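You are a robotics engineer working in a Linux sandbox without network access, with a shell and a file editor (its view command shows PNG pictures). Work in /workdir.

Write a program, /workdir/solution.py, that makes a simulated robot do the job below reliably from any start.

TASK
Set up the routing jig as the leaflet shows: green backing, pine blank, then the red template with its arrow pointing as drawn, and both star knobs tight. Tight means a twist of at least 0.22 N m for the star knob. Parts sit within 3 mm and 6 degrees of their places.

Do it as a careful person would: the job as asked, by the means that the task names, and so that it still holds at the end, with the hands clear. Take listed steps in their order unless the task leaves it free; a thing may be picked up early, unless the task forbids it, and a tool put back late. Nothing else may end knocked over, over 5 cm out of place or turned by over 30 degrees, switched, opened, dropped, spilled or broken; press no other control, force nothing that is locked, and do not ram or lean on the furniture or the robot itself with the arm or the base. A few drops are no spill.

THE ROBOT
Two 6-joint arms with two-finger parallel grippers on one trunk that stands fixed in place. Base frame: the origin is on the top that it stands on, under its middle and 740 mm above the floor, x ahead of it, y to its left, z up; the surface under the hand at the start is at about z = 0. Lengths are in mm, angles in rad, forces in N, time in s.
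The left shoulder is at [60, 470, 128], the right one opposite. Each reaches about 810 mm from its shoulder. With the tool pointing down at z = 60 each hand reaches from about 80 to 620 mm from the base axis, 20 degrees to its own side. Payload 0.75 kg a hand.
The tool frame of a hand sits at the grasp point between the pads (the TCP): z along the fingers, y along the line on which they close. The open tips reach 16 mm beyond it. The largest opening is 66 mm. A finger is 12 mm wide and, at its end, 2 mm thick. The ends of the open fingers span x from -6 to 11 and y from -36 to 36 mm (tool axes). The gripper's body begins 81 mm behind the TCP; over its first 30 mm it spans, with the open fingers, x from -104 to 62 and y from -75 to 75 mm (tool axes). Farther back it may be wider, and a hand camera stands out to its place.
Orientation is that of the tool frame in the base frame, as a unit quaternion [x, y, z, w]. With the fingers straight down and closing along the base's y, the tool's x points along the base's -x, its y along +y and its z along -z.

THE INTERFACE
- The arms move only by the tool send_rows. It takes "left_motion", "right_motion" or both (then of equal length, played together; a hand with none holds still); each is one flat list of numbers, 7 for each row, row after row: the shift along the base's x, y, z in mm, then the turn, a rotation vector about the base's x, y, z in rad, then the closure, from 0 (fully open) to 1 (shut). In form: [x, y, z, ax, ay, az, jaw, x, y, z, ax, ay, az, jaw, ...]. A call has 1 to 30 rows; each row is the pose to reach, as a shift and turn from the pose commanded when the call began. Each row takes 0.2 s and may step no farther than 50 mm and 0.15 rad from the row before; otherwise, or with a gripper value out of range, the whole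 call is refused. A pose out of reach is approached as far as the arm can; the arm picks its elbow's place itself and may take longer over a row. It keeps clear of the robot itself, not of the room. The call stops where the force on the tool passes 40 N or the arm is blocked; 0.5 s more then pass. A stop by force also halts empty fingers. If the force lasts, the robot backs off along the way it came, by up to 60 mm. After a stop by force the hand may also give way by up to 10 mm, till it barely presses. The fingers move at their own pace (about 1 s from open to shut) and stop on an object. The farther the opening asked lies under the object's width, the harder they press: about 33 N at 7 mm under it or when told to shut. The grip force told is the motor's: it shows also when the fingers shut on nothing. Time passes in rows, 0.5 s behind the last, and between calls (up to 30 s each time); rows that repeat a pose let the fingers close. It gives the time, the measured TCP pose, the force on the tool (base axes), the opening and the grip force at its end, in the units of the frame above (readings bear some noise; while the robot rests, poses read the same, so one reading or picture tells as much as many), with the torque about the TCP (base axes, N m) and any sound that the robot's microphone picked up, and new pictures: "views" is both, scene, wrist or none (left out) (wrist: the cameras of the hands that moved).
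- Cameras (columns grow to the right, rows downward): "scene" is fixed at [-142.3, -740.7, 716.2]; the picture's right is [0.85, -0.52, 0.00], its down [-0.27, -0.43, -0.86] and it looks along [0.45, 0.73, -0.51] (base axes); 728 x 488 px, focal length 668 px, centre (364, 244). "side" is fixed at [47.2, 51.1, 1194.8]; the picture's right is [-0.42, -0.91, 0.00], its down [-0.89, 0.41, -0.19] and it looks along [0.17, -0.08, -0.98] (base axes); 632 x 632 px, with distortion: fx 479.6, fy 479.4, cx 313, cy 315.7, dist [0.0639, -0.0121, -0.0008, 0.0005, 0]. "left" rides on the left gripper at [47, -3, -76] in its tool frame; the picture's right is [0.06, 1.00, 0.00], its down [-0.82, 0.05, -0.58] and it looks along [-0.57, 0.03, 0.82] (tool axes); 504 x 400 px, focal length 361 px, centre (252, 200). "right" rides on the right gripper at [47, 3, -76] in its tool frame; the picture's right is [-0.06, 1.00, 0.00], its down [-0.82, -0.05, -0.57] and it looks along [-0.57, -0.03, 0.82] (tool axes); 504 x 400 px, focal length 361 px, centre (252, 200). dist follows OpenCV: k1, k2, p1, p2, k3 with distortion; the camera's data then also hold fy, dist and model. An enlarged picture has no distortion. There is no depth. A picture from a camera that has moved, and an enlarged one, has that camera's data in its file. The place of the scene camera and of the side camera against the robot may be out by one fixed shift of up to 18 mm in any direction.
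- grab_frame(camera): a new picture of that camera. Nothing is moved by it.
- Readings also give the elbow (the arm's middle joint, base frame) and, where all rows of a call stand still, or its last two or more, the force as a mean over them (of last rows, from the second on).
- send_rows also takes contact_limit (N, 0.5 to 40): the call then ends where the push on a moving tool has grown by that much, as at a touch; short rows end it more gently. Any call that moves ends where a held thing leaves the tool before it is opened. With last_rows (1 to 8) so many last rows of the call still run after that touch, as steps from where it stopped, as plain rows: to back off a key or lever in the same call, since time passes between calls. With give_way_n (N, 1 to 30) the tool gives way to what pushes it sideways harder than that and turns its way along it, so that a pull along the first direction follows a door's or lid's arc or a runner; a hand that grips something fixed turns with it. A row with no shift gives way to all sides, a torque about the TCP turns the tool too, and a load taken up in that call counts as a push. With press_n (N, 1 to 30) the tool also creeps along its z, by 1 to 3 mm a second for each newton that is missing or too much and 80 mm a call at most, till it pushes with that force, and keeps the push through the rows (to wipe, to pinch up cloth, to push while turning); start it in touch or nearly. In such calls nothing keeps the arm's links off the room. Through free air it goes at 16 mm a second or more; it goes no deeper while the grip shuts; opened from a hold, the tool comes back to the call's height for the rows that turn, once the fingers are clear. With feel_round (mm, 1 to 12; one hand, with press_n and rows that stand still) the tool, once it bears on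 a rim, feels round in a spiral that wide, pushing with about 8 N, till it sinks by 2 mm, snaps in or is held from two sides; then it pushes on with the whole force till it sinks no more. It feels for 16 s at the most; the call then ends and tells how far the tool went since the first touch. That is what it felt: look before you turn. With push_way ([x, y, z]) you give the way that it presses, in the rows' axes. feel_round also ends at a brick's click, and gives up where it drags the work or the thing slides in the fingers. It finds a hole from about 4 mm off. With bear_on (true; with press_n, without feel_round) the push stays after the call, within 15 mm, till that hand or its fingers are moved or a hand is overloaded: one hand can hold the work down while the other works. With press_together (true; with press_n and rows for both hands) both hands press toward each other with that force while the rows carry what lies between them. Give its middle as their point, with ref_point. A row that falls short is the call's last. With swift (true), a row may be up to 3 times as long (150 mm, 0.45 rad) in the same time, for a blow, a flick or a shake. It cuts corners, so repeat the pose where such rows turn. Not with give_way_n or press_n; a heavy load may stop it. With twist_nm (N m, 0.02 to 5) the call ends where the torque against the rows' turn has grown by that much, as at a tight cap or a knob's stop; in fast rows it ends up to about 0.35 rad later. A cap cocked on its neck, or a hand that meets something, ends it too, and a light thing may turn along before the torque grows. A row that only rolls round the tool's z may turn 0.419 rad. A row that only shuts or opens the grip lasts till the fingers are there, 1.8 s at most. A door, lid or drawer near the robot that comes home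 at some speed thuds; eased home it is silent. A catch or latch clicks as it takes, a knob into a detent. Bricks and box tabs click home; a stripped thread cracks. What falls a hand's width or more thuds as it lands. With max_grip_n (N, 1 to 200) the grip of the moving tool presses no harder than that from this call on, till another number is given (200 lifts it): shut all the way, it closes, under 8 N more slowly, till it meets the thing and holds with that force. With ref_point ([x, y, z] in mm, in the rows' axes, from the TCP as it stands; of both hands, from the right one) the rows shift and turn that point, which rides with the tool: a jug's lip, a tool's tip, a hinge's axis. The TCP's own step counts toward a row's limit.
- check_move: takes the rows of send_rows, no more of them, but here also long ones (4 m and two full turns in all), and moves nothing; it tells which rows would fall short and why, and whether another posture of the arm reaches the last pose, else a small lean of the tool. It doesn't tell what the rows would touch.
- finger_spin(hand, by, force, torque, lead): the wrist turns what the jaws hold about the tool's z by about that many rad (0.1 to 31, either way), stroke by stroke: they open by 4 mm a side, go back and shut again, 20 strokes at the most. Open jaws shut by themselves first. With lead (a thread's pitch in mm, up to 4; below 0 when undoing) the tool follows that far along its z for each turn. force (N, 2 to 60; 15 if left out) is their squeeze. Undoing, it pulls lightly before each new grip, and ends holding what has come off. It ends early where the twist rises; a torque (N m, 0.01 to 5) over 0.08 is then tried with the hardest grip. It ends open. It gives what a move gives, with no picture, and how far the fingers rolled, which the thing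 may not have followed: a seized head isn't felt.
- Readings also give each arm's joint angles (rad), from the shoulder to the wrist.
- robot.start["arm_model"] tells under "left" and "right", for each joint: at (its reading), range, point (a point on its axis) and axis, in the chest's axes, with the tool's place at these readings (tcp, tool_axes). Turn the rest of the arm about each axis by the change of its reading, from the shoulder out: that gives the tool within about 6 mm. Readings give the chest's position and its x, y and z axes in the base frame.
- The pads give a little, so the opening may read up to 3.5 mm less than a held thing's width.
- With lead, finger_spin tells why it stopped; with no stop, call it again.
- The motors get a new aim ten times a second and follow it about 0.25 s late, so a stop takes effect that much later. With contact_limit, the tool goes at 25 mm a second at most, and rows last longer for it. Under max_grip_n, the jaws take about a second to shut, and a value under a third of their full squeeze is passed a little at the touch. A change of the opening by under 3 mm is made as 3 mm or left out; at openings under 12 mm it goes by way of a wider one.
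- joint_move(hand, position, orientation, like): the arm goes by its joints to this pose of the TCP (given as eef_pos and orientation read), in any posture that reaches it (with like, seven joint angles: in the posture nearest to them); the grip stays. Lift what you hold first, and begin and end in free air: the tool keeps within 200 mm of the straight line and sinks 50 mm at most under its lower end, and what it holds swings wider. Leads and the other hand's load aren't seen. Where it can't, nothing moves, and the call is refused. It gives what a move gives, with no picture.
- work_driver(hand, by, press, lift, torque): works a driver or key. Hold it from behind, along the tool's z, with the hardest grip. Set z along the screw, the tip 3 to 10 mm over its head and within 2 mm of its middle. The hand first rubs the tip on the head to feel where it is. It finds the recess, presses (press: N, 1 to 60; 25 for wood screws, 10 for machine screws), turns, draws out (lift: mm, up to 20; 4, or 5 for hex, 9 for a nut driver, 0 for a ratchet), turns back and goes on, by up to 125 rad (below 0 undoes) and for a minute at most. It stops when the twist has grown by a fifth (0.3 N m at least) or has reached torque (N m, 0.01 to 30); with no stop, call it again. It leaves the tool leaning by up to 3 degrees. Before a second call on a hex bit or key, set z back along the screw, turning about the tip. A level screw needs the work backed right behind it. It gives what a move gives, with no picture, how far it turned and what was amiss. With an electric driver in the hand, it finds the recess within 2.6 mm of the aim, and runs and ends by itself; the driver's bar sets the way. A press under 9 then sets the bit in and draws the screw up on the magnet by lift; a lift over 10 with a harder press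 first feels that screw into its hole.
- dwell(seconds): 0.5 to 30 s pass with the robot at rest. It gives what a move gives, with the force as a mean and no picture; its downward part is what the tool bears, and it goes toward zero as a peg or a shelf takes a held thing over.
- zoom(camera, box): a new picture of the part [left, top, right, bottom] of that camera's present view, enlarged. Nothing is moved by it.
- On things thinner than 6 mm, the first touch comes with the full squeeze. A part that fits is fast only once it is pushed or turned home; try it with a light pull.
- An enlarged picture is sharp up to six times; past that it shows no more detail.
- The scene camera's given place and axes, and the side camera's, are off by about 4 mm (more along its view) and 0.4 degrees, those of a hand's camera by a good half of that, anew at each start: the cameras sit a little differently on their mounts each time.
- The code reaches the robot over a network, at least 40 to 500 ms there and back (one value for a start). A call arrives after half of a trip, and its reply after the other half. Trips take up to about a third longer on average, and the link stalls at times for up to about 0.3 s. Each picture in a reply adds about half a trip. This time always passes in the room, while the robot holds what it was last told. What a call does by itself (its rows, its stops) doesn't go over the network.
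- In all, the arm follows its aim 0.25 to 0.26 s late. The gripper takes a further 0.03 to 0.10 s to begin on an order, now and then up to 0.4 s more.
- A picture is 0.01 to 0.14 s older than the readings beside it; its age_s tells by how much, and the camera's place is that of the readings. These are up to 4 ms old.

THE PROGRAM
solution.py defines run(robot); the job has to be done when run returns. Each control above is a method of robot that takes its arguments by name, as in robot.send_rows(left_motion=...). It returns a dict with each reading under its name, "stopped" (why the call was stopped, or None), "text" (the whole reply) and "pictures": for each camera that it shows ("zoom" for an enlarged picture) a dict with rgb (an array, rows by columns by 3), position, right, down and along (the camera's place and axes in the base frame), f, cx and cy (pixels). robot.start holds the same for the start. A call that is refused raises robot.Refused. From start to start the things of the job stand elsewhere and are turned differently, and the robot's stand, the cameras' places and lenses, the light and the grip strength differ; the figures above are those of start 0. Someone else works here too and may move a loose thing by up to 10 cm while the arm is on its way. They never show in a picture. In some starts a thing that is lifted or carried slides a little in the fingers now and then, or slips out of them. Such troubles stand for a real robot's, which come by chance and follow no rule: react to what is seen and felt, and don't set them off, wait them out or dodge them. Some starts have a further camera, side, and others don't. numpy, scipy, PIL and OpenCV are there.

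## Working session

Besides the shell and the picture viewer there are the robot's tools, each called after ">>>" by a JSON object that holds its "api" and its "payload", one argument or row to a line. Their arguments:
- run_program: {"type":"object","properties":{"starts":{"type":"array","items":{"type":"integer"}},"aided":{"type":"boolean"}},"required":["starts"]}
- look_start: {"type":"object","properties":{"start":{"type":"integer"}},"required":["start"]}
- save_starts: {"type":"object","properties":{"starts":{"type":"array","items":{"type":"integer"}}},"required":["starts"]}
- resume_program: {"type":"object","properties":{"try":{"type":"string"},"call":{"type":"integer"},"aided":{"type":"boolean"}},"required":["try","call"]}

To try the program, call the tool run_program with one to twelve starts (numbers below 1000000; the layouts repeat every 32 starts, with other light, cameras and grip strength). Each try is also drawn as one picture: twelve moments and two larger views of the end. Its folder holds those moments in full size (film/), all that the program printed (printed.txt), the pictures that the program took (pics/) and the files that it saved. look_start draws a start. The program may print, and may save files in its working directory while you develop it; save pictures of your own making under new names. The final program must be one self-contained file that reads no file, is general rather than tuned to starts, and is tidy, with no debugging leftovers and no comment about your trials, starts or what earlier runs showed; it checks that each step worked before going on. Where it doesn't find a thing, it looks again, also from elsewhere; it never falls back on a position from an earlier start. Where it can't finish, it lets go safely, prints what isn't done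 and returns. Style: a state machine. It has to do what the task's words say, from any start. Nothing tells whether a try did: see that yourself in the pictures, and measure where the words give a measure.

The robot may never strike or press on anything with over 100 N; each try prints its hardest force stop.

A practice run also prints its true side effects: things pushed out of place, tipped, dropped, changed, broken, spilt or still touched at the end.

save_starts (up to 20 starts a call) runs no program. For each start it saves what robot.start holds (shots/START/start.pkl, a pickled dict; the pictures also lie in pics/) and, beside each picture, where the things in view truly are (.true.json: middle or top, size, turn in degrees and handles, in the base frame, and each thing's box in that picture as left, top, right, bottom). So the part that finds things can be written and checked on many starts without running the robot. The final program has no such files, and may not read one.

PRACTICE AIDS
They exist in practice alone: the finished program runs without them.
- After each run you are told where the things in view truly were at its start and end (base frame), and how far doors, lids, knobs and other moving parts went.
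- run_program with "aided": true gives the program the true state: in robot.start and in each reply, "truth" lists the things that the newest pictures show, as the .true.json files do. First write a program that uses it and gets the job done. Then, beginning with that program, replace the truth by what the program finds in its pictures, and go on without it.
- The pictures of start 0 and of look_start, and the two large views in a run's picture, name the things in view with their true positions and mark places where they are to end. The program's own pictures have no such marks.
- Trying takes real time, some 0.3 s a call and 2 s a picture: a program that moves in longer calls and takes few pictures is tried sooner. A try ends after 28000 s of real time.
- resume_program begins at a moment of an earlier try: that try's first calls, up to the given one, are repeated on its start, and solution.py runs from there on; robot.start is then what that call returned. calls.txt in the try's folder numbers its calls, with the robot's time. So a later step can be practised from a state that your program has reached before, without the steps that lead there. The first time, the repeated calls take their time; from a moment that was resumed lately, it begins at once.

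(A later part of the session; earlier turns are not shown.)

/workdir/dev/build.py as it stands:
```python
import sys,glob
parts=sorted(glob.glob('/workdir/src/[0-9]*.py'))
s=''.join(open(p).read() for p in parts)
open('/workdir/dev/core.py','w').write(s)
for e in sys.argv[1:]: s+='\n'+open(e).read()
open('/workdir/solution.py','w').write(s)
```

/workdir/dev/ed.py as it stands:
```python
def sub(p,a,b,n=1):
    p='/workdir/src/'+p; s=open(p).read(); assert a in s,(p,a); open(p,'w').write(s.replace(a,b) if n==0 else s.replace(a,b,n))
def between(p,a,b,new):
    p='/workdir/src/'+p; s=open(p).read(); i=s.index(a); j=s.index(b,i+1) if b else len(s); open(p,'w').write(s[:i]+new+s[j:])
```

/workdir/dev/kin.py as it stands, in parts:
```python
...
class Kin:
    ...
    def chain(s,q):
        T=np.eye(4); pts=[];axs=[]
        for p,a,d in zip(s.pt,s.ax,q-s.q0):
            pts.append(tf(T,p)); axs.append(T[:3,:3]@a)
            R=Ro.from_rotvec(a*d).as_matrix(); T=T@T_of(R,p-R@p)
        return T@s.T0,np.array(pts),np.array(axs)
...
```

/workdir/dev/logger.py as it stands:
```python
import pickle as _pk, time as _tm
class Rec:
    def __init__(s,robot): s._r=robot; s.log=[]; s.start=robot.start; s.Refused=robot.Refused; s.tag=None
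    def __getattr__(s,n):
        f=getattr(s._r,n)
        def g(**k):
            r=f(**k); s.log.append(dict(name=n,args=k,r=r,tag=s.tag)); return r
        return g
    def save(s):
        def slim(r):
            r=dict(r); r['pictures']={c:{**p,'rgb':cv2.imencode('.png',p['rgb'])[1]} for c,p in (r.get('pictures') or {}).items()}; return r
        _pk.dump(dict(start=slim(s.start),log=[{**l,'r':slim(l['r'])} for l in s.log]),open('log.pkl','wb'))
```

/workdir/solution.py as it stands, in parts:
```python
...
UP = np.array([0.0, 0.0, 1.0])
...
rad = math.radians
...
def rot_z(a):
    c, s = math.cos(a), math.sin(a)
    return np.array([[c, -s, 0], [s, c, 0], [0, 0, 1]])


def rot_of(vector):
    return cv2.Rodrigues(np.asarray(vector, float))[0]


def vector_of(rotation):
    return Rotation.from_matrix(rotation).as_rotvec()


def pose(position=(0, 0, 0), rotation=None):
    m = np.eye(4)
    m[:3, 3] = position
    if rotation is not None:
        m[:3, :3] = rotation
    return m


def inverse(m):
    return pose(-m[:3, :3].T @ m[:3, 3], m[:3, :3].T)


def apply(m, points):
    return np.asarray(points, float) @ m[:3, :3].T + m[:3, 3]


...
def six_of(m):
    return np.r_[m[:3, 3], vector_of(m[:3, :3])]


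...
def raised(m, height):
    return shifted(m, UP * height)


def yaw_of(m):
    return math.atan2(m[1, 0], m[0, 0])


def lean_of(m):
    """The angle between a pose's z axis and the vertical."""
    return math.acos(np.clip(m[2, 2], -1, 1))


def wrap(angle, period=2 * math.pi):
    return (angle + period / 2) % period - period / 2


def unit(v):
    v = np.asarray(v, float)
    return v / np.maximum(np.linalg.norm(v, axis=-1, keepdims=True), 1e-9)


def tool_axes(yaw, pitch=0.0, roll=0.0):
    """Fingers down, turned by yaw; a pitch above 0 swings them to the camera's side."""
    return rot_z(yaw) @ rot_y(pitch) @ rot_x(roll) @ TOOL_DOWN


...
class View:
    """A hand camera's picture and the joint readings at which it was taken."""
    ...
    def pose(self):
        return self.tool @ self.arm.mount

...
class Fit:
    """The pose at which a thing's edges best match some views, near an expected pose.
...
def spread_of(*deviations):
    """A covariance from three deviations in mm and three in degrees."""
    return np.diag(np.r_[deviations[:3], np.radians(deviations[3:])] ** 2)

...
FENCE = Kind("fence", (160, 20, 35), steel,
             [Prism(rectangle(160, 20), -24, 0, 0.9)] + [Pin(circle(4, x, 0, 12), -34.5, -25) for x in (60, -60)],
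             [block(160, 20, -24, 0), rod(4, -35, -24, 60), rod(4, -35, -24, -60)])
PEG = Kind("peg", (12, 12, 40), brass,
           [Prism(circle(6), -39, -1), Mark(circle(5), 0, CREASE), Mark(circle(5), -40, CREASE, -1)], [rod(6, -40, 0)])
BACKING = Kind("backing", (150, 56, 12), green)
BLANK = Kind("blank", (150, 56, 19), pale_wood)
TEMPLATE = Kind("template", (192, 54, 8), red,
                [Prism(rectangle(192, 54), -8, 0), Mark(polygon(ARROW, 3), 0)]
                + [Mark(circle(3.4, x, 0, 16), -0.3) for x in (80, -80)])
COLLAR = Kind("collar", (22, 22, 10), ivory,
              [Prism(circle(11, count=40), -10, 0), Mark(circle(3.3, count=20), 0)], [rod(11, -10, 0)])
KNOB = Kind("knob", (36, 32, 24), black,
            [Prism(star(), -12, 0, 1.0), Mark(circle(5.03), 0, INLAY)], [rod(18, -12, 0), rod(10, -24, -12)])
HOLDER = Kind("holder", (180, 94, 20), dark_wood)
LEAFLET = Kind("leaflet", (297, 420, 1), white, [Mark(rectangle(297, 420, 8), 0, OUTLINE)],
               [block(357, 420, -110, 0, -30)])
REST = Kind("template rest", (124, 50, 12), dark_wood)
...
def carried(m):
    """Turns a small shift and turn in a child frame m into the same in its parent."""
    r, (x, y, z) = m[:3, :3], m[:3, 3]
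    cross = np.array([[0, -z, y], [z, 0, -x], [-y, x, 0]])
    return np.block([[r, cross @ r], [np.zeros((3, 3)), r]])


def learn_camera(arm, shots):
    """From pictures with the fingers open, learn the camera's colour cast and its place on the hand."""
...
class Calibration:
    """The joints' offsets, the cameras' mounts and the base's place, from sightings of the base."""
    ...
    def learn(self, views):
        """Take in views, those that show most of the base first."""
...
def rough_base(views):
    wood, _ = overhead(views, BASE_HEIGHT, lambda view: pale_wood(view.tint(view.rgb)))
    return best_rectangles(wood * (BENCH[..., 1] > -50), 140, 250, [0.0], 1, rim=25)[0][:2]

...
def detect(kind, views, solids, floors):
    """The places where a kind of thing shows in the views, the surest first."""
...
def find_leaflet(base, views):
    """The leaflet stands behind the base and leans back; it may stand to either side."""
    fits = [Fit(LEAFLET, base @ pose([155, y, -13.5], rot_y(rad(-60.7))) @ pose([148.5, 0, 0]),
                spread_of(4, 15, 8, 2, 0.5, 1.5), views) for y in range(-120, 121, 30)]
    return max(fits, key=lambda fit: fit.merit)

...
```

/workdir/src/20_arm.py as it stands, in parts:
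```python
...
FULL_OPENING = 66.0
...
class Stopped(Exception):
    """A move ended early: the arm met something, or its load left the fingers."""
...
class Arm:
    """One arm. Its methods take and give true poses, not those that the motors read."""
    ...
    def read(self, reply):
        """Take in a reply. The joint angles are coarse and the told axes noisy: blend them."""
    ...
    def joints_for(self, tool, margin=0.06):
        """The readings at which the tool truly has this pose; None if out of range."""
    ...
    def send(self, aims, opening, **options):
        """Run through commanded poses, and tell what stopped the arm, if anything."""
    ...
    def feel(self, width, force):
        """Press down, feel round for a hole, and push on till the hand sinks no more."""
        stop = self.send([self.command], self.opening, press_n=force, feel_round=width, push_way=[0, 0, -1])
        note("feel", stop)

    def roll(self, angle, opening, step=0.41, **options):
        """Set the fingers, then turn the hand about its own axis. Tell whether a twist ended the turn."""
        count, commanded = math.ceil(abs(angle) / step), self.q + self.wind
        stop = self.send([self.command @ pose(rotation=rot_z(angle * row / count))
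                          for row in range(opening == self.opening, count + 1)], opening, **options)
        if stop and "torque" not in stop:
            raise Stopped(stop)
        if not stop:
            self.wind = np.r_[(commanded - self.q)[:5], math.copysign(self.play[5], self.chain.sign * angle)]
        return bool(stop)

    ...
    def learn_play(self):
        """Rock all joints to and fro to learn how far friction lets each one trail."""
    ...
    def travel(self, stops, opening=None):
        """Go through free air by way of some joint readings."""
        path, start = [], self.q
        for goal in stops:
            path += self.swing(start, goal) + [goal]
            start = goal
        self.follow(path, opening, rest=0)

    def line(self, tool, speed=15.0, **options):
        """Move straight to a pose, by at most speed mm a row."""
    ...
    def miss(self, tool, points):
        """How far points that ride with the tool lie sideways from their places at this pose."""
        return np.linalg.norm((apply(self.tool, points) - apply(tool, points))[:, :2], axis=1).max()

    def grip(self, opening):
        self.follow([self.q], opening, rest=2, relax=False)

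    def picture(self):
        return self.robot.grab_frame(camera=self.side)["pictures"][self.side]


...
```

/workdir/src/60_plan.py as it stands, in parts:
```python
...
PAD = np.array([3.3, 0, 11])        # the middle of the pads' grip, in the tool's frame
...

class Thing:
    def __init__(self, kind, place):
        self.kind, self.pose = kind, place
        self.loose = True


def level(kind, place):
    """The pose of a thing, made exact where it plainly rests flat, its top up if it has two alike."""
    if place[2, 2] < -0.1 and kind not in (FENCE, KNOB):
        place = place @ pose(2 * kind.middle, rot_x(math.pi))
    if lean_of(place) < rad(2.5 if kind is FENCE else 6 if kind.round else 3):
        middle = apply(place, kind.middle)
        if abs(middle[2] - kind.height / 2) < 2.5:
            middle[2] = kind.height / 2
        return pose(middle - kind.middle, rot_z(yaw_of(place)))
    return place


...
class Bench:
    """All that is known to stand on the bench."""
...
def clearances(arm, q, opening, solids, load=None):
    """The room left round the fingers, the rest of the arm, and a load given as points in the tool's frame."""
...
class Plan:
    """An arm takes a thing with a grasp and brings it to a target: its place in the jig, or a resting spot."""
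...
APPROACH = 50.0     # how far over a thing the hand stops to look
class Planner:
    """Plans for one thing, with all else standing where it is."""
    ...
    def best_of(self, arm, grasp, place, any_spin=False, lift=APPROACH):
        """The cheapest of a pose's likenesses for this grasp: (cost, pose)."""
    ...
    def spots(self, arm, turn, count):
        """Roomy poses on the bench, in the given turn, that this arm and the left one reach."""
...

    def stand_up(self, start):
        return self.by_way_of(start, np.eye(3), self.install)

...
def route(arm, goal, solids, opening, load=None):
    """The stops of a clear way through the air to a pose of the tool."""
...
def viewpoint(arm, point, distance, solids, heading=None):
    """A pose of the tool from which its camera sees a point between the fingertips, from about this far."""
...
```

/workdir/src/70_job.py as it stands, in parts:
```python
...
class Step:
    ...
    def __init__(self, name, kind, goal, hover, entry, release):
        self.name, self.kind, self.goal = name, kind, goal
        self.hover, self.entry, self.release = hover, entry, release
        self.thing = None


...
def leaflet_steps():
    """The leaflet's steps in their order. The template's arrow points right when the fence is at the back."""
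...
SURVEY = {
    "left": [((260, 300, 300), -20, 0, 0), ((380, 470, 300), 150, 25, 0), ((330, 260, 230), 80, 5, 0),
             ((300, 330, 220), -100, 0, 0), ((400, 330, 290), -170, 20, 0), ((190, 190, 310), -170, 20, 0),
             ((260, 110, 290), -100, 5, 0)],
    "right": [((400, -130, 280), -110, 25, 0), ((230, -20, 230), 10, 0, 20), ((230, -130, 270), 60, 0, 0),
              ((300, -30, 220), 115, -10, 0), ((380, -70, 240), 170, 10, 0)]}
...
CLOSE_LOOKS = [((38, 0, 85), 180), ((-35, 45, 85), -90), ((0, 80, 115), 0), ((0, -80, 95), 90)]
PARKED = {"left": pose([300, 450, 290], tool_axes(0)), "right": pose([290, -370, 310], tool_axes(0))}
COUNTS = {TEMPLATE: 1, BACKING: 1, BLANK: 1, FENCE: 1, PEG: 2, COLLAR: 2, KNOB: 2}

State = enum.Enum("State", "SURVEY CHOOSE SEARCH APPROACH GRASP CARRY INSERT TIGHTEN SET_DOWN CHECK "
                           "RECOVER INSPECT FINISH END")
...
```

```bash
cd /workdir/dev && python3 - <<'E'
from ed import *
between('70_job.py','State = enum.Enum(',None,'''TWIST = 0.38        # N m beyond the wrist's own friction: well over what counts as tight
PATIENCE = 16       # so many troubles are worked round before the job is given up

State = enum.Enum("State", "SURVEY CHOOSE SEARCH APPROACH GRASP CARRY INSERT TIGHTEN STOW SET_DOWN CHECK "
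                           "RECOVER INSPECT FINISH END")


class Job:
    def __init__(self, robot):
        self.robot = robot
        self.arms = self.left, self.right = Arm(robot, "left"), Arm(robot, "right")
        self.steps = leaflet_steps()
        self.calibration = self.bench = self.step = self.plan = None
        self.held = None        # the pose of the held thing in the tool's frame
        self.missed_at = None   # where the step's part was when it went missing
        self.working = None     # the arm that is not parked
        self.troubles = 0

    def run(self, state=State.SURVEY):
        while state is not State.END:
            note("STATE", state.name, self.step and self.step.name, "t", max(self.left.reply["time"], self.right.reply["time"]))
            snapshot(self, state)
            try:
                state = getattr(self, state.name.lower())()
            except Stopped as stop:
                print("Stopped:", stop)
                note("STOPPED", stop)
                self.troubles += 1
                state = State.RECOVER if self.troubles < 2 * PATIENCE else State.FINISH

    # --- Moving and looking

    def go(self, arm, tool, opening=None):
        """Bring a hand to a pose through the air, with the other arm out of the way."""
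        if self.working not in (None, arm):
            self.park()
        self.working = arm
        load = None if self.held is None else apply(self.held, self.step.kind.points)
        solids = self.bench.solids(*([] if load is None else [self.plan.thing]))
        arm.travel(route(arm, tool, solids, max(arm.width, opening or 0), load), opening)

    def park(self):
        self.go(self.working, PARKED[self.working.side], FULL_OPENING)
        self.working = None

    def align(self, arm, tool, points, within, deep=3.0, tries=8):
        """Go to a pose, again and again, till the points lie close enough to their places."""
        for count in range(tries):
            ease = 1 + count / tries
            if arm.miss(tool, points) < within * ease and abs(arm.tool[2, 3] - tool[2, 3]) < deep * ease:
                break
            arm.line(tool, 12)
        note("align", count, np.round(arm.tool[:3, 3] - tool[:3, 3], 2), round(arm.miss(tool, points), 2), np.round(arm.force))

    def look(self, arm, tag=""):
        self.robot.tag = tag
        return View(arm, arm.picture(), arm.q, arm.width)

    def look_at(self, point, distance, heading=None):
        """A list with one view of a point, or none if no hand gets one."""
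        for arm in sorted(self.arms, key=lambda arm: np.linalg.norm(point - arm.chain.shoulder) - 150 * (arm is self.working)):
            tool = viewpoint(arm, point, distance, self.bench.solids(), heading)
            if tool is not None:
                self.go(arm, tool, FULL_OPENING)
                return [self.look(arm, "at")]
        return []

    def look_round(self, point, distance, count):
        """Views of a point from several sides."""
        views = self.look_at(point, distance)
        first = yaw_of(views[0].tool) + math.pi if views else 0.0
        for turn in range(1, count):
            views += self.look_at(point, distance, first + turn * 2 * math.pi / count)
        return views

    def tour(self, arm):
        """Take pictures from all of an arm's survey poses, and learn its camera from them."""
        shots = []
        for place, *angles in SURVEY[arm.side]:
            tool = pose(place, tool_axes(*np.radians(angles)))
            if arm.joints_for(tool, 0.0) is None:
                continue
            if self.bench:
                self.go(arm, tool, FULL_OPENING)
            else:
                arm.travel([arm.joints_for(tool, 0.0)], FULL_OPENING)
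            self.robot.tag = "view"
            shots.append((arm.picture(), arm.q))
        return learn_camera(arm, shots)

    # --- What is known of the things

    def loose(self, kind):
        return [thing for thing in self.bench.things if thing.kind is kind and thing.loose]

    def wanted(self, kind):
        return sum(step.kind is kind and not step.thing for step in self.steps)

    def take_stock(self, kind, views, floors):
        """Note the loose things of a kind that the views show, in place of those thought to be there."""
        wanted = self.wanted(kind)
        fits = detect(kind, views, self.bench.solids(fixed_only=True), floors)[:wanted] if wanted and views else []
        found = [Thing(kind, level(kind, fit.pose)) for fit in fits]
        for old in self.loose(kind):
            self.bench.things.remove(old)
            if len(found) < wanted and all(np.linalg.norm(old.middle - new.middle) > 15 for new in found):
                found.append(old)
        self.bench.things += found
        note("stock", kind.name, [(np.round(t.middle, 1), round(lean_of(t.pose) * 57.3)) for t in found], [(round(f.support, 2), round(f.merit)) for f in fits])

    def add_fixture(self, kind, place):
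        self.bench.things.append(Thing(kind, place, loose=False))

    def give_up_for_lost(self):
        thing = self.plan.thing
        self.bench.things.remove(thing)
        self.missed_at = thing.middle
        self.troubles += 1
        return State.SEARCH

    def holding(self):
        return self.plan.grasp.width - 5 < self.plan.arm.width < self.plan.grasp.width + 3

    def measure_held(self, doubt=0.25, tag=""):
        """Find how the thing sits in the fingers, which fix its middle plane: as before, or slid."""
        if not self.holding():
            raise Stopped(f"the {self.step.name} has left the fingers")
        kind, view = self.step.kind, self.look(self.plan.arm, tag)
        carry = carried(inverse(self.held) @ pose(PAD))
        spin = 6 if kind is KNOB else 0.7
        spreads = [spread_of(doubt, 0.3, doubt, 0.3, doubt, spin * doubt + 0.1), spread_of(3, 0.5, 2.5, 1, 4, spin),
                   spread_of(8, 0.5, 5, 1, 12, spin)]
        best = None
        for spread in spreads:
            fit = Fit(kind, view.tool @ self.held, carry @ spread @ carry.T, [view], tries=60, widest=50)
            note("held", np.round(six_of(inverse(view.tool) @ fit.pose @ inverse(self.held)) * [1, 1, 1, 57.3, 57.3, 57.3], 2),
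                 "s%.2f n%.2f m%.1f" % (fit.support, fit.seen, fit.merit), "w", view.arm.width)
            if best is None or fit.merit > best.merit + 1.5:
                best = fit
        keep(view, kind, best.pose)
        if best.support > 0.5:
            self.held = inverse(view.tool) @ best.pose

    def tool_for(self, target):
        """The tool's pose that brings the held thing to a target; a round thing may have any spin."""
        if self.step.kind.round:
            spin = (target @ self.plan.grasp.tool)[:3, :3] @ self.held[:3, :3]
            axis = np.cross(spin[:, 2], target[:3, 2])
            target = pose(target[:3, 3], rot_of(unit(axis) * math.asin(min(np.linalg.norm(axis), 1))) @ spin)
        return target @ inverse(self.held)

    def in_place(self, step, views):
        """Whether the views show a step's part in its place."""
        kind, goal = step.kind, self.calibration.base @ step.goal
        spread = spread_of(1.5, 1.5, 2.5, 2, 2, 1)
        fits = [Fit(kind, like, spread_of(1.5, 1.5, 2.5, 2, 2, 12) if kind is KNOB else spread, views, tries=60)
                for like in ([goal @ pose(rotation=rot_z(rad(spin))) for spin in (0, 20, 40)] if kind is KNOB else [goal])]
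        fit = max(fits, key=lambda fit: fit.merit)
        off = inverse(goal) @ fit.pose
        shift = apply(off, kind.middle) - kind.middle
        turn = lean_of(off) if kind.round else np.linalg.norm(vector_of(off[:3, :3]))
        note("placed", step.name, np.round(shift, 2), "%.1f deg s%.2f n%.2f" % (turn * 57.3, fit.support, fit.seen))
        keep(views[-1], kind, fit.pose)
        return fit.support > 0.6 and np.hypot(*shift[:2]) < 2.8 and abs(shift[2]) < 3 and turn < rad(6)

    # --- The states

    def survey(self):
        """Raise both hands, look round, calibrate on the base, and find all parts."""
        self.bench = None
        for arm in (self.right, self.left):
            self.working, tool, shoulder = arm, arm.tool, arm.chain.shoulder
            out = (tool[:3, 3] - shoulder) * [1, 1, 0]
            up = pose(shoulder * [1, 1, 0] + out * min(1, 400 / np.linalg.norm(out)) + UP * 300, tool[:3, :3])
            stops = [arm.joints_for(stop, 0.0) for stop in (up, PARKED[arm.side])]
            arm.travel([q for q in stops if q is not None], FULL_OPENING)
            arm.learn_play()
        views = self.tour(self.left)
        self.calibration = Calibration(self.arms, rough_base(views)[1])
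        self.calibration.learn(views)
        if len(self.calibration.sightings) < 2:
            raise Stopped("the base is not to be seen")
        self.bench = Bench(self.calibration)
        self.add_fixture(LEAFLET, find_leaflet(self.calibration.base, views).pose)
        for place, yaw in CLOSE_LOOKS:
            tool = self.calibration.base @ pose(place, tool_axes(rad(yaw)))
            q = self.left.joints_for(tool)
            if q is not None and min(clearances(self.left, q, FULL_OPENING, self.bench.solids())) > 5:
                self.go(self.left, tool)
                views.append(self.look(self.left, "low"))
        self.calibration.learn(views)
        more = self.tour(self.right)
        self.calibration.learn(more)
        views += more
        self.bench.things[0].pose = find_leaflet(self.calibration.base, views).pose
        for fit in detect(HOLDER, views, self.bench.solids(), [0])[:1]:
            self.add_fixture(HOLDER, level(HOLDER, fit.pose))
        for kind in PARTS:
            self.take_stock(kind, views, [REST.height if kind is TEMPLATE else 0])
        for thing in self.loose(TEMPLATE):
            self.add_fixture(REST, raised(thing.pose, -TEMPLATE.height))
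        note("calib", np.round(self.calibration.base[:2, 3], 1), len(self.calibration.sightings), self.left.play * 1e3, self.right.play * 1e3, self.left.offset, self.right.offset)
        return State.CHOOSE

    def choose(self):
        """Plan the first step that is still to do."""
        self.step = next((step for step in self.steps if not step.done), None)
        if self.step is None:
            return State.INSPECT
        if self.troubles > PATIENCE:
            return State.FINISH
        if self.step.thing:
            return State.APPROACH
        plans = [Planner(self.bench, thing, self.step).plan() for thing in self.loose(self.step.kind)]
        if not any(plans):
            self.troubles += 3
            return State.SEARCH
        self.plan = min(filter(None, plans), key=lambda plan: plan.cost)
        self.plan.thing.pose = self.plan.seen_as
        note("plan", self.plan.arm.side, round(self.plan.cost, 2), self.plan.installs, np.round(self.plan.seen_as[:3, 3]),
             np.round(self.plan.grasp.tool[:3, 3], 1), np.round(self.plan.target[:3, 3]))
        return State.APPROACH

    def search(self):
        """Look for the step's part: first round where it was last, then all over the bench."""
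        kind, point, self.missed_at = self.step.kind, self.missed_at, None
        if point is not None:
            known = len(self.loose(kind))
            self.take_stock(kind, self.look_round(point * [1, 1, 0], 310, 2), FLOORS)
            if len(self.loose(kind)) > known:
                return State.CHOOSE
        views = []
        for column, x in enumerate((170, 340, 510)):
            for y in range(-140, 600, 175)[::(-1) ** column]:
                views += self.look_at(np.array([x, y, 0.0]), 340, 2.4 * self.troubles)
        for other in PARTS:
            self.take_stock(other, views, FLOORS if other is kind else [REST.height if other is TEMPLATE else 0])
        return State.CHOOSE

    def approach(self):
        """Hover over the part and measure it from near by."""
        plan, kind = self.plan, self.step.kind
        self.go(plan.arm, plan.thing.pose @ plan.grasp.tool @ pose(-UP * APPROACH), FULL_OPENING)
        view, resting = self.look(plan.arm, "near"), lean_of(plan.thing.pose) < 0.01
        depth, tilt = (0.8, 0.7) if resting and plan.thing.middle[2] < 21 else (2, 2.5)
        fit = Fit(kind, plan.thing.pose, spread_of(2, 2, depth, tilt, tilt, 12 if kind is KNOB else 2), [view], tries=40)
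        note("near", np.round(six_of(inverse(plan.thing.pose) @ fit.pose) * [1, 1, 1, 57.3, 57.3, 57.3], 2), "s%.2f n%.2f" % (fit.support, fit.seen))
        keep(view, kind, fit.pose)
        if fit.support > 0.5:
            plan.thing.pose = level(kind, fit.pose) if kind.round and resting else fit.pose
        elif not self.step.thing:
            return self.give_up_for_lost()
        return State.TIGHTEN if self.step.thing else State.GRASP

    def grasp(self):
        """Lower the fingers round the part, shut them and lift it."""
        plan, arm = self.plan, self.plan.arm
        tool = plan.thing.pose @ plan.grasp.tool
        depth = max(16 - apply(inverse(plan.grasp.tool), self.step.kind.hulls[0])[:, 2].min(), 0)
        ready = tool @ pose(-UP * min(depth + 5, 25))
        arm.line(ready, 12, opening=plan.grasp.opening)
        self.align(arm, ready, [PAD], 1.2, 4, 3)
        self.align(arm, tool, [PAD], 1.0, 1.4, 5)
        arm.grip(0)
        note("shut", arm.width, np.round(six_of(inverse(tool) @ arm.tool) * [1, 1, 1, 57.3, 57.3, 57.3], 2))
        if not self.holding():
            raise Stopped(f"the fingers did not shut on the {self.step.name}")
        self.held = inverse(plan.grasp.tool)
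        self.held[:3, 3] += (inverse(arm.tool) @ plan.thing.pose - self.held)[:3, 3] * [1, 0, 1]
        arm.line(raised(arm.tool, 16), 6, rest=0, relax=False)
        arm.line(raised(tool, 40))
        self.measure_held(0.6, "lifted")
        return State.CARRY

    def carry(self):
        """Bring the part over its target."""
        plan = self.plan
        self.go(plan.arm, self.tool_for(raised(plan.target, self.step.hover if plan.installs else 25)))
        return State.INSERT if plan.installs else State.SET_DOWN

    def insert(self):
        """Line the part up with its place and bring it in; if it will not go, try again with a wider search."""
        plan, arm, step, kind = self.plan, self.left, self.step, self.step.kind
        for attempt in range(3):
            if kind is KNOB:
                arm.roll(arm.roll_left - STROKE, 0)
                plan.target = pose(plan.target[:3, 3], rot_z(yaw_of(arm.tool @ inverse(plan.grasp.tool))))
            self.measure_held(tag="hover")
            tool = self.tool_for(plan.target)
            ends = apply(self.held, [[x * kind.size[0] * (not kind.round), 0, -kind.height] for x in (-0.4, 0.4)])
            if step.hover - step.entry > 25:
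                self.align(arm, raised(tool, step.hover - 6), ends, 0.9)
            self.align(arm, raised(tool, step.entry + 3), ends, 0.45)
            if kind is KNOB and self.start_thread(tool, attempt):
                plan.thing.pose, plan.thing.loose, step.thing = arm.tool @ self.held, False, plan.thing
                self.held = None
                return State.TIGHTEN
            if kind is not KNOB and self.seat(tool, attempt):
                self.let_go(step.hover - step.release + 15)
                return State.CHECK
            arm.line(raised(tool, step.hover))
        self.troubles += 2
        return State.STOW

    def lower(self, tool, height):
        """Push down to a height over a pose, and tell how far the hand was held back."""
        self.left.line(raised(tool, height), 3, pressing=True)
        note("down", height, np.round(self.left.tool[:3, 3] - raised(tool, height)[:3, 3], 2), np.round(self.left.force))
        return self.left.tool[2, 3] - tool[2, 3] - height

    def seat(self, tool, attempt):
        """Lower the held part into its fit, feeling for the way if need be. Tell whether it went in."""
        arm, step = self.left, self.step
        hangs_free = step.kind in (BACKING, BLANK)
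        if not hangs_free or self.lower(tool, max(step.release, step.entry - 8)) > 3:
            arm.feel(3 + attempt, 8)
        if hangs_free and step.release + 2 < arm.tool[2, 3] - tool[2, 3] < step.entry - 4:
            self.lower(tool, step.release)
        self.measure_held(tag="down")
        off = inverse(self.plan.target) @ arm.tool @ self.held
        note("reached", np.round(six_of(off) * [1, 1, 1, 57.3, 57.3, 57.3], 2), np.round(arm.force))
        return off[2, 3] < step.entry - 3.5

    def start_thread(self, tool, attempt):
        """Press the knob on its stud and turn it once. Tell by a light pull whether the thread has taken."""
        arm = self.left
        if attempt:
            arm.feel(1 + attempt, 6)
        self.lower(tool, self.step.entry - 6)
        arm.roll(arm.roll_left, 0)
        pressed = arm.tool
        arm.line(raised(pressed, 9), 3, pressing=True)
        note("pull", np.round(pressed[:3, 3] - tool[:3, 3], 2), np.round(arm.tool[:3, 3] - pressed[:3, 3], 2), np.round(arm.force))
        return self.holding() and arm.tool[2, 3] - pressed[2, 3] < 4.5

    def tighten(self):
        """Turn the knob down stroke by stroke; where it resists, twist on in small steps till it is tight."""
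        arm, knob, grasp = self.left, self.plan.thing, self.plan.grasp
        place, flat = raised(self.plan.target, 2.5)[:3, 3], math.pi / 3
        idle, most = [], 0.0
        for _ in range(16):
            askew = wrap(yaw_of(arm.tool @ inverse(grasp.tool)) - yaw_of(knob.pose), flat)
            arm.roll(askew - (STROKE - arm.roll_left + askew) // flat * flat, grasp.opening)
            self.align(arm, pose(place, rot_z(yaw_of(arm.tool @ inverse(grasp.tool)))) @ grasp.tool, [PAD], 1.8, 2.5, 3)
            if arm.roll(arm.roll_left, 0, twist_nm=0.15):
                for _ in range(int(min(arm.roll_left, 1.3) / 0.12)):
                    arm.roll(0.12, 0, 0.06)
                    most = max(most, arm.twist - np.median(idle or [0.1]))
                    note("twist", arm.twist, arm.width, most)
                    if most > TWIST:
                        break
            else:
                idle.append(arm.twist)
            note("stroke", round(arm.q[5], 2), arm.twist, arm.width, np.round(arm.tool[:3, 3] - place, 1), np.round(arm.force))
            knob.pose = pose(place, rot_z(yaw_of(arm.tool @ inverse(grasp.tool))))
            if most > TWIST:
                break
        if most < 0.75 * TWIST:
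            self.troubles += PATIENCE // 2
            raise Stopped(f"the {self.step.name} does not get tight")
        self.let_go(40)
        return State.CHECK

    def let_go(self, height):
        arm = self.plan.arm
        if self.held is not None:
            self.plan.thing.pose, self.held = arm.tool @ self.held, None
        arm.grip(self.plan.grasp.opening)
        arm.line(arm.tool @ pose(-UP * height), 12)

    def stow(self):
        """Find a free spot for the held part, to take it afresh from there."""
        plan = Planner(self.bench, self.plan.thing, self.step).put_away(self.plan.arm, self.plan.grasp)
        if plan is None:
            return State.FINISH
        self.plan = plan
        return State.CARRY

    def set_down(self):
        """Stand the part on a free spot, to take it again with another grasp or the other hand."""
        plan, arm = self.plan, self.plan.arm
        self.measure_held(tag="hover")
        tool = self.tool_for(plan.target)
        self.align(arm, raised(tool, 5), [PAD], 3, 2.5, 3)
        for depth in (1.5, 4):
            if arm.tool[2, 3] > tool[2, 3] + 0.7:
                arm.line(raised(tool, -depth), 3)
        note("set", np.round(arm.tool[:3, 3] - tool[:3, 3], 2), np.round(arm.force))
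        self.let_go(APPROACH)
        plan.thing.pose = level(self.step.kind, plan.thing.pose)
        return State.CHOOSE

    def check(self):
        """See that the part lies in its place; if in doubt, look from other sides as well."""
        step, thing = self.step, self.plan.thing
        self.left.grip(FULL_OPENING)
        views = [self.look(self.left, "placed")]
        step.done = self.in_place(step, views)
        if not step.done:
            views += self.look_round(apply(self.plan.target, step.kind.middle), 210, 2)
            step.done = self.in_place(step, views)
        if step.done:
            thing.pose, thing.loose, step.thing = self.plan.target, False, thing
            return State.CHOOSE
        print(f"The {step.name} is not in its place.")
        return State.FINISH if step.thing else self.give_up_for_lost()

    def recover(self):
        """After a stop or a lost part: get clear, and take up the work where it stands."""
        arm = self.working
        if self.held is not None:
            arm.grip(0)
            if self.holding():
                arm.line(raised(arm.tool, 25))
                return State.STOW if self.plan.installs and self.troubles % 2 == 0 else State.CARRY
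            self.plan.thing.pose, self.held = arm.tool @ self.held, None
            arm.line(raised(arm.tool, 30))
            over_place = np.linalg.norm((self.plan.thing.pose - self.plan.target)[:2, 3]) < 8
            return State.CHECK if self.plan.installs and over_place and self.step.kind is not KNOB else self.give_up_for_lost()
        if arm and arm.tool[2, 3] < 160:
            arm.grip(max(arm.opening, self.plan.grasp.opening if self.plan else FULL_OPENING))
            arm.line(arm.tool @ pose(-UP * APPROACH))
        return State.CHOOSE if self.bench and self.step else State.SURVEY

    def inspect(self):
        """Look the whole jig over once more."""
        views = self.look_round(apply(self.calibration.base, [0, 0, 40]), 270, 2)
        for step in self.steps:
            if step.kind in (TEMPLATE, KNOB) and views:
                step.done = self.in_place(step, views)
        return State.FINISH

    def finish(self):
        """Let go of what is still held, low over what is under it; bring the hand clear; tell what is not done."""
        try:
            if self.held is not None:
                self.working.touch_down()
                self.let_go(APPROACH)
            if self.working and self.bench:
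                self.park()
        except Stopped as stop:
            print("Stopped:", stop)
        undone = [step.name for step in self.steps if not step.done]
        print("Not done: " + ", ".join(undone) if undone else "The jig is set up.")
        return State.END


def run(robot):
    Job(robot).run()
''')
sub('70_job.py','''        self.thing = None
''','''        self.thing = None       # the part, once it is in the jig to stay
        self.done = False
''')
sub('70_job.py','COUNTS = {TEMPLATE: 1, BACKING: 1, BLANK: 1, FENCE: 1, PEG: 2, COLLAR: 2, KNOB: 2}\n\n','''PARTS = (TEMPLATE, BACKING, BLANK, FENCE, PEG, COLLAR, KNOB)
FLOORS = (0, 19, 38, 57)    # the heights at which a stray part may have come to rest
STROKE = 5.75       # rad: the wrist's range of roll
''')
between('60_plan.py','class Thing:','def level(','''class Thing:
    def __init__(self, kind, place, loose=True):
        self.kind, self.pose, self.loose = kind, place, loose

    @property
    def middle(self):
        return apply(self.pose, self.kind.middle)


''')
sub('60_plan.py','''    def stand_up(self, start):''','''    def put_away(self, arm, grasp):
        """A plan that stands the thing, which is held with this grasp, on a free spot."""
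        for spot in self.spots(arm, np.eye(3), 30):
            cost, left_as = self.best_of(arm, grasp, spot, True, 40)
            if cost < math.inf:
                return Plan(cost, arm, self.thing, self.thing.pose, grasp, left_as, False)
        return None

    def stand_up(self, start):''')
sub('20_arm.py','''    def roll(self, angle''','''    def touch_down(self):
        """Sink straight down till the hand or its load bears on something."""
        drops = np.arange(10, self.tool[2, 3] + 10, 10)
        self.send([raised(self.command, -drop) for drop in drops], self.opening, contact_limit=8)

    def roll(self, angle''')
E
cat > devrun.py <<'E'
_out=open('out.txt','w'); _kept=[]; _snaps=[]; _base=0
np.set_printoptions(precision=2,suppress=True,linewidth=200)
def note(*a): print(*a,file=_out,flush=True)
def keep(view,kind,T): _kept.append((len(_R.log)-1,kind.name,inverse(view.pose)@T))
class _P(_pk.Pickler):
    def persistent_id(s,o):
        if isinstance(o,Kind): return 'k'+o.name
        if o is _R: return 'robot'
        if isinstance(o,State): return 's'+o.name
        if isinstance(o,View): return 'view'
class _U(_pk.Unpickler):
    def persistent_load(s,p):
        if p=='robot': return _R
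        if p=='view': return object()
        if p[0]=='s': return State[p[1:]]
        return [v for v in globals().values() if isinstance(v,Kind) and v.name==p[1:]][0]
def _plain(o,memo):
    if id(o) in memo: return memo[id(o)]
    if type(o).__name__ in ('Job','Arm','Chain','Step','Calibration','Bench','Thing','Plan','Grasp'):
        d=memo[id(o)]={'__class__':type(o).__name__}
        d.update({k:_plain(v,memo) for k,v in vars(o).items() if k!='sightings'}); return d
    if isinstance(o,Kind): return '@k'+o.name
    if o is _R: return '@robot'
    if isinstance(o,(list,tuple)): return [_plain(v,memo) for v in o]
    if isinstance(o,dict): return {k:v for k,v in o.items() if k!='pictures'}
    if isinstance(o,np.ndarray): return o.copy()
    return o
def _live(o,memo):
    if id(o) in memo: return memo[id(o)]
    if isinstance(o,dict) and '__class__' in o:
        x=memo[id(o)]=object.__new__(globals()[o['__class__']]); x.sightings={}
        for k,v in o.items():
            if k!='__class__': setattr(x,k,_live(v,memo))
        return x
    if isinstance(o,str) and o=='@robot': return _R
    if isinstance(o,str) and o[:2]=='@k': return [v for v in globals().values() if isinstance(v,Kind) and v.name==o[2:]][0]
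    if isinstance(o,list): return [_live(v,memo) for v in o]
    return o
def snapshot(job,state):
    note('   call',_base+len(_R.log)); _snaps.append((_base+len(_R.log),state.name,_plain(job,{})))
def run(robot):
    global _R,_base
    import os,glob,traceback
    _R=Rec(robot)
    try:
        if 'arm_model' not in robot.start or robot.start['time']>0:
            d,_base=open('/workdir/dev/resume.txt').read().split(); _base=int(_base)
            _,name,data=[s for s in _pk.load(open(glob.glob(f'/workdir/runs/{d}*/snaps.pkl')[0],'rb')) if s[0]==_base][0]
            job=_live(data,{}); job.run(State[name])
        else: Job(_R).run()
    except Exception: note(traceback.format_exc()); raise
    finally: _R.save(); _pk.dump(_kept,open('kept.pkl','wb')); _pk.dump(_snaps,open('snaps.pkl','wb'))
E
python3 - <<'E'
s=open('/workdir/dev/devrun.py').read(); i=s.index('class _P('); j=s.index('def _plain'); open('/workdir/dev/devrun.py','w').write(s[:i]+s[j:])
E
cd .. && python3 dev/build.py dev/logger.py dev/devrun.py && python3 -m pyflakes solution.py 2>&1 | head; cd dev; timeout 500 python3 plantest.py 2 7 12 14 23 31 6
```

```text
python3.13: No module named pyflakes
2 fen:L1.5 peg:L0.1 peg:L1.3 bac:L0.8 bla:RL2.2 tem:L1.1 col:L1.9 col:L2.7 kno:L0.3 kno:FAIL[123.  -7.] 6s
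7 fen:L0.2 peg:L1.2 peg:FAIL[464. 267.] bac:L0.9 bla:RL2.3 tem:L1.1 col:L1.9 col:L3.5 kno:L0.0 kno:L0.2 1s
12 fen:FAIL[93. 30.] peg:L0.1 peg:L0.0 bac:L1.4 bla:RL3.1 tem:L1.1 col:L1.0 col:L1.9 kno:L0.2 kno:L1.0 3s
14 fen:FAIL[209. -29.] peg:L0.8 peg:FAIL[ 254. -122.] bac:FAIL[442. 242.] bla:RLL2.2 tem:L1.1 col:L1.0 col:L1.9 kno:L0.0 kno:L0.4 3s
23 fen:L0.3 peg:L0.1 peg:L0.0 bac:L0.9 bla:FAIL[ 360. -110.] tem:L1.1 col:L1.0 col:L1.0 kno:L0.1 kno:L0.8 3s
31 fen:L1.1 peg:L0.1 peg:L1.7 bac:FAIL[382. 537.] bla:LL3.2 tem:L1.1 col:L1.0 col:L2.3 kno:L0.0 kno:L0.1 2s
6 fen:L0.2 peg:L0.1 peg:L0.7 bac:L0.9 bla:L1.1 tem:L1.1 col:L1.0 col:L1.9 kno:L0.1 kno:LL0.0 2s
```

```bash
cd /workdir/dev && python3 - <<'E'
from ed import *
sub('20_arm.py','count, commanded = math.ceil(abs(angle) / step), self.q + self.wind','count, commanded = int(abs(angle) / step) + 1, self.q + self.wind')
E
cd .. && python3 dev/build.py dev/logger.py dev/devrun.py && python3 -c "import solution"
```

```text
(no output)
```

>>> {"api": "run_program", "payload": {
  "starts": [1]
}}

```text
start 1: the program ran to its end; ended at 724 s after 377 calls; force stops 0; side effects: none; picture: runs/018_start1/film.png
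truly, at the start (base frame, mm): aluminum fence middle [350.0, -28.0, 27.0], turned -1.0 degrees; fiberboard backing middle [363.0, 498.0, 6.0], turned -10.0 degrees; pine blank middle [196.0, -168.0, 10.0], turned 8.0 degrees; arrow template middle [362.0, 377.0, 16.0], turned -2.0 degrees; stop peg middle [177.0, 7.0, 20.0], turned 171.0 degrees; spacer collar middle [196.0, 214.0, 5.0], turned 50.0 degrees; stop peg middle [119.0, 8.0, 20.0], turned -50.0 degrees; spacer collar middle [452.0, 268.0, 5.0], turned 39.0 degrees; star knob middle [166.0, 304.0, 12.0], turned 9.0 degrees; star knob middle [109.0, 222.0, 12.0], turned -168.0 degrees; peg holder middle [350.0, -5.0, 10.0], turned -91.0 degrees; cracked pane middle [358.0, -233.0, 67.0], turned 0.0 degrees; pane stand middle [358.0, -230.0, 15.0], turned 0.0 degrees; template rest middle [362.0, 377.0, 6.0], turned -2.0 degrees; thumb nut middle [282.0, -359.0, 149.0], turned -90.0 degrees; amber pane middle [328.0, -359.0, 78.0], turned -180.0 degrees
truly, at the end (base frame, mm): aluminum fence middle [376.0, 195.0, 25.0], turned -90.0 degrees; fiberboard backing middle [338.0, 196.0, 24.0], turned -90.0 degrees; pine blank middle [337.0, 195.0, 39.0], turned 90.0 degrees; arrow template middle [338.0, 195.0, 53.0], turned -90.0 degrees; stop peg middle [303.0, 240.0, 24.0], turned 153.0 degrees; spacer collar middle [338.0, 275.0, 62.0], turned 82.0 degrees; stop peg middle [303.0, 150.0, 24.0], turned -86.0 degrees; spacer collar middle [338.0, 116.0, 62.0], turned 111.0 degrees; star knob middle [338.0, 275.0, 79.0], turned 143.0 degrees; star knob middle [338.0, 116.0, 79.0], turned -61.0 degrees; thumb nut middle [282.0, -359.0, 149.0], turned -90.0 degrees; lantern roof middle [328.0, -405.0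, 165.0], turned -90.0 degrees; thumb nut middle [374.0, -451.0, 149.0], turned -90.0 degrees; amber pane middle [282.0, -405.0, 78.0], turned -90.0 degrees; amber pane middle [328.0, -359.0, 78.0], turned -180.0 degrees; lantern frame middle [328.0, -405.0, 76.0], turned -90.0 degrees
Not done: left knob
```

```bash
cd /workdir; grep -v "^held\|^align\|call \|^stroke\|^feel" runs/018*/out.txt | cut -c1-170 | grep -v "STATE \(CARRY\|GRASP\|CHECK\|APPROACH\|INSERT\)"; grep "^stroke" runs/018*/out.txt | head -10
```

```text
STATE SURVEY None t 0.0
stock template [(array([366. , 374.9,  15.8]), 0)] [(0.96, 305)]
stock backing [(array([366.8, 495.6,   6. ]), 0)] [(0.95, 88)]
stock blank [(array([ 197. , -171.2,    9.5]), 0)] [(0.91, 91)]
stock fence [(array([353.5, -29.3,  29.9]), 5)] [(0.66, 70)]
stock peg [(array([178.8,   5.1,  20. ]), 0), (array([121.8,   6.4,  20. ]), 0)] [(0.86, 76), (0.77, 66)]
stock collar [(array([455.4, 265.8,   5. ]), 0), (array([198.9, 212.3,   5. ]), 0)] [(0.85, 65), (0.78, 46)]
stock knob [(array([169.6, 302.5,  12. ]), 0), (array([111.7, 221.6,  12. ]), 0)] [(0.85, 90), (0.79, 46)]
calib [340.9 193. ] 14 [4.   8.84 9.02 2.79 2.14 5.51] [5.04 7.45 9.3  2.   2.96 5.66] [-0.01  0.   -0.    0.03 -0.01 -0.02] [-0.01 -0.01  0.    0.02 -0.02 -0.05]
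STATE CHOOSE None t 83.9
plan left 1.48 True [353. -31.  47.] [ 0.3  0.  -0.7] [379. 193.  42.]
near [-1.48  0.46 -2.57 -3.06  0.17 -0.09] s0.97 n0.65
shut 19.5 [-0.08 -0.3  -0.17  0.06 -0.04  0.  ]
reached [-0.98 -0.27  0.72  1.24 -0.26 -0.06] [1. 0. 2.]
placed fence [ 0.38 -0.02 -0.48] 0.9 deg s1.00 n0.64
STATE CHOOSE fence t 141.6
plan left 0.57 True [179.   5.  40.] [ 5.2  0.  -1.7] [306. 238.  44.]
near [ 0.48  0.29 -0.23  0.19  0.15 -0.09] s0.76 n1.00
shut 10.5 [ 0.14  0.71  2.22 -0.05  0.3  -0.1 ]
reached [ 1.57  0.8   1.07 -0.14 -0.04  0.67] [-1. -1.  5.]
placed left peg [0.24 0.74 4.48] 1.0 deg s0.65 n1.00
placed left peg [-0.21 -0.18 -1.76] 1.5 deg s0.71 n3.00
STATE CHOOSE left peg t 198.8
plan left 1.11 True [122.   6.  40.] [ 6.9  0.  -2.8] [306. 148.  44.]
near [-0.16  0.25  0.01 -0.01  0.34 -0.  ] s0.92 n1.00
shut 10.5 [ 0.38 -0.47  1.21 -0.02 -0.02  0.02]
reached [ 1.73  0.56 -0.49 -0.06 -0.44 -0.1 ] [ 0. -1.  7.]
placed right peg [-0.03  0.37  0.33] 0.4 deg s0.91 n1.00
STATE CHOOSE right peg t 249.1
plan left 0.97 True [367. 496.  12.] [3.3 0.  8.2] [341. 193.  30.]
near [ 0.19 -0.19  0.1  -0.02 -0.1  -0.19] s0.97 n0.62
shut 55.0 [ 0.38 -0.32 -0.02  0.12  0.03 -0.32]
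down 21.5 [ 0.58 -0.31  1.43] [ 1.  0. -0.]
reached [ 0.46  0.59 23.06  0.06 -0.02 -0.36] [ 1.  0. -0.]
placed backing [ 0.21  0.28 -1.26] 0.2 deg s0.95 n0.61
STATE CHOOSE backing t 286.5
plan right 6.13 False [ 197. -171.   19.] [3.3 0.  6.5] [190. -30.  19.]
near [ 3.31  1.19  0.36  0.04 -0.36 -0.38] s1.00 n0.66
shut 55.0 [ 0.48 -1.16  0.87  0.31  0.13 -0.09]
STATE SET_DOWN blank t 309.3
set [-0.3   1.    0.85] [-1. -5.  8.]
STATE CHOOSE blank t 318.4
plan left 2.19 True [190. -29.  19.] [-0.3  0.   7.8] [341. 193.  49.]
near [-0.02  2.04 -0.23  0.04 -0.25  0.03] s1.00 n0.49
shut 55.0 [ 0.71 -0.06  1.07  0.06  0.31  0.04]
down 8 [-0.79  0.79  0.52] [-1.  1. -1.]
down 4 [-0.93 -0.17  0.88] [-2.  1. -1.]
reached [-0.2   0.9   4.88  0.03  0.26  0.2 ] [-2.  1. -1.]
placed blank [-1.16 -0.27  0.52] 0.3 deg s0.88 n0.48
STATE CHOOSE blank t 354.4
plan left 1.07 True [366. 375.  20.] [3.3 0.  8.8] [341. 193.  57.]
near [ 0.43 -0.74 -0.8  -0.15 -0.1   0.01] s0.98 n0.65
shut 53.1 [ 1.06 -0.29  0.23  0.06  0.1  -0.13]
reached [ 0.1  -0.12  1.62 -0.04 -0.78  0.44] [-4.  2.  7.]
placed template [-0.53 -0.12  1.28] 0.4 deg s0.91 n0.66
STATE CHOOSE template t 404.8
plan left 1.0 True [199. 212.  10.] [3.3 0.  8.8] [341. 273.  67.]
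near [ 0.46  0.16  0.1  -0.25 -0.3  -0.08] s0.86 n1.00
shut 19.5 [ 0.97 -0.84  0.16  0.14  0.05  0.22]
reached [ 1.02 -0.02 -0.22 -0.1  -0.63 -0.23] [-1.  1.  3.]
placed left collar [ 0.13 -0.28  2.07] 0.3 deg s0.85 n1.00
STATE CHOOSE left collar t 431.1
plan left 1.09 True [455. 266.  10.] [ 3.3  0.  11. ] [341. 113.  67.]
near [-0.14  0.14  0.35  0.13 -0.44  0.03] s0.88 n1.00
shut 20.8 [-0.47  1.09 -0.73 -0.23  0.06  0.15]
reached [ 0.34  0.48 -0.68  0.56 -1.62 -0.22] [ 2. -2.  5.]
placed right collar [0.03 0.84 1.57] 0.3 deg s0.79 n1.00
STATE CHOOSE right collar t 464.3
plan left 7.52 False [170. 303.  24.] [6.  0.  2.8] [190. 170.  24.]
near [ 0.26 -0.3   0.43 -0.05  0.11  0.48] s0.95 n1.00
shut 31.1 [ 0.42 -0.1   0.56  0.04  0.06 -0.06]
STATE SET_DOWN left knob t 480.8
set [ 0.87 -1.47  1.57] [-0.  3. 18.]
STATE CHOOSE left knob t 490.8
plan left 0.02 True [191. 168.  24.] [0. 0. 2.] [341. 273.  91.]
near [ 0.71  0.07 -0.12 -0.14  1.68 -0.09] s0.78 n1.00
shut 31.1 [ 0.53 -0.53  1.18  0.31  0.31 -0.03]
down 2 [ 0.67 -1.72  6.79] [-5.  3. 13.]
pull [ 0.98 -1.35  6.91] [ 0.01 -0.23  0.16] [  5.  -4. -20.]
STATE TIGHTEN left knob t 520.0
twist 0.13 31.1 0.06
twist 0.34 31.1 0.27
twist 0.38 31.1 0.31
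twist 0.51 31.1 0.44
placed left knob [-1.02 -0.81  1.79] 1.7 deg s0.77 n1.00
STATE CHOOSE left knob t 584.5
plan left 7.54 False [112. 222.  24.] [6.  0.  2.8] [130. 230.  24.]
near [ 0.33  0.2   0.44 -0.01  0.08  1.64] s0.95 n1.00
shut 31.1 [ 0.65 -0.37  0.25 -0.16  0.01  0.35]
STATE SET_DOWN right knob t 601.5
set [-1.25 -0.98  1.7 ] [-3.  4. 28.]
STATE CHOOSE right knob t 610.8
plan left 0.01 True [129. 229.  24.] [0. 0. 2.] [341. 113.  91.]
near [-0.23 -0.08  1.89  0.02  0.42 -0.22] s0.82 n1.00
shut 31.1 [ 0.7  -0.1   1.4   0.04 -0.15  0.23]
down 2 [ 0.82 -0.97  6.86] [ 1. -0.  9.]
pull [ 1.04 -0.27  6.8 ] [-0.05 -0.13  0.05] [  4.  -6. -12.]
STATE TIGHTEN right knob t 645.4
twist 0.28 31.3 0.21500000000000002
twist 0.33 31.3 0.265
twist 0.41 31.3 0.345
twist 0.53 31.3 0.465
placed right knob [-0.84  0.32  1.6 ] 2.0 deg s0.76 n1.00
STATE CHOOSE right knob t 707.9
STATE INSPECT None t 707.9
placed template [ 0.38 -0.27 -1.07] 0.5 deg s0.70 n1.83
placed left knob [-0.33 -1.97  4.03] 1.9 deg s0.64 n1.38
placed right knob [-0.81  0.68  0.99] 1.2 deg s0.63 n1.44
STATE FINISH None t 717.3
stroke -2.9 0.07 31.1 [ 0.4 -0.8  0.9] [ 1. -0. -0.]
stroke -2.88 0.08 31.1 [-0.1 -0.4  0.3] [-0. -0. -1.]
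stroke -2.88 0.1 31.1 [-0.4 -0.3 -0.2] [-1.  0. -1.]
stroke -2.89 0.07 31.1 [-0.6 -0.2 -0.3] [1. 0. 0.]
stroke -2.88 0.07 31.1 [-1.  -0.3 -0.6] [ 1. -1. -0.]
stroke -2.89 0.05 31.1 [-0.5 -0.2 -0.5] [-0.  0. -0.]
stroke 0.99 0.51 31.1 [-0.1 -0.4 -0.2] [ 1. -1.  0.]
stroke -2.89 0.04 31.1 [ 0.2  0.4 -1.1] [ 2. -2. -0.]
stroke -2.88 0.06 31.1 [ 0.2  0.6 -0.5] [ 1. -0. -1.]
stroke -2.88 0.06 31.1 [ 1.   0.1 -0.1] [ 0. -3.  1.]
```

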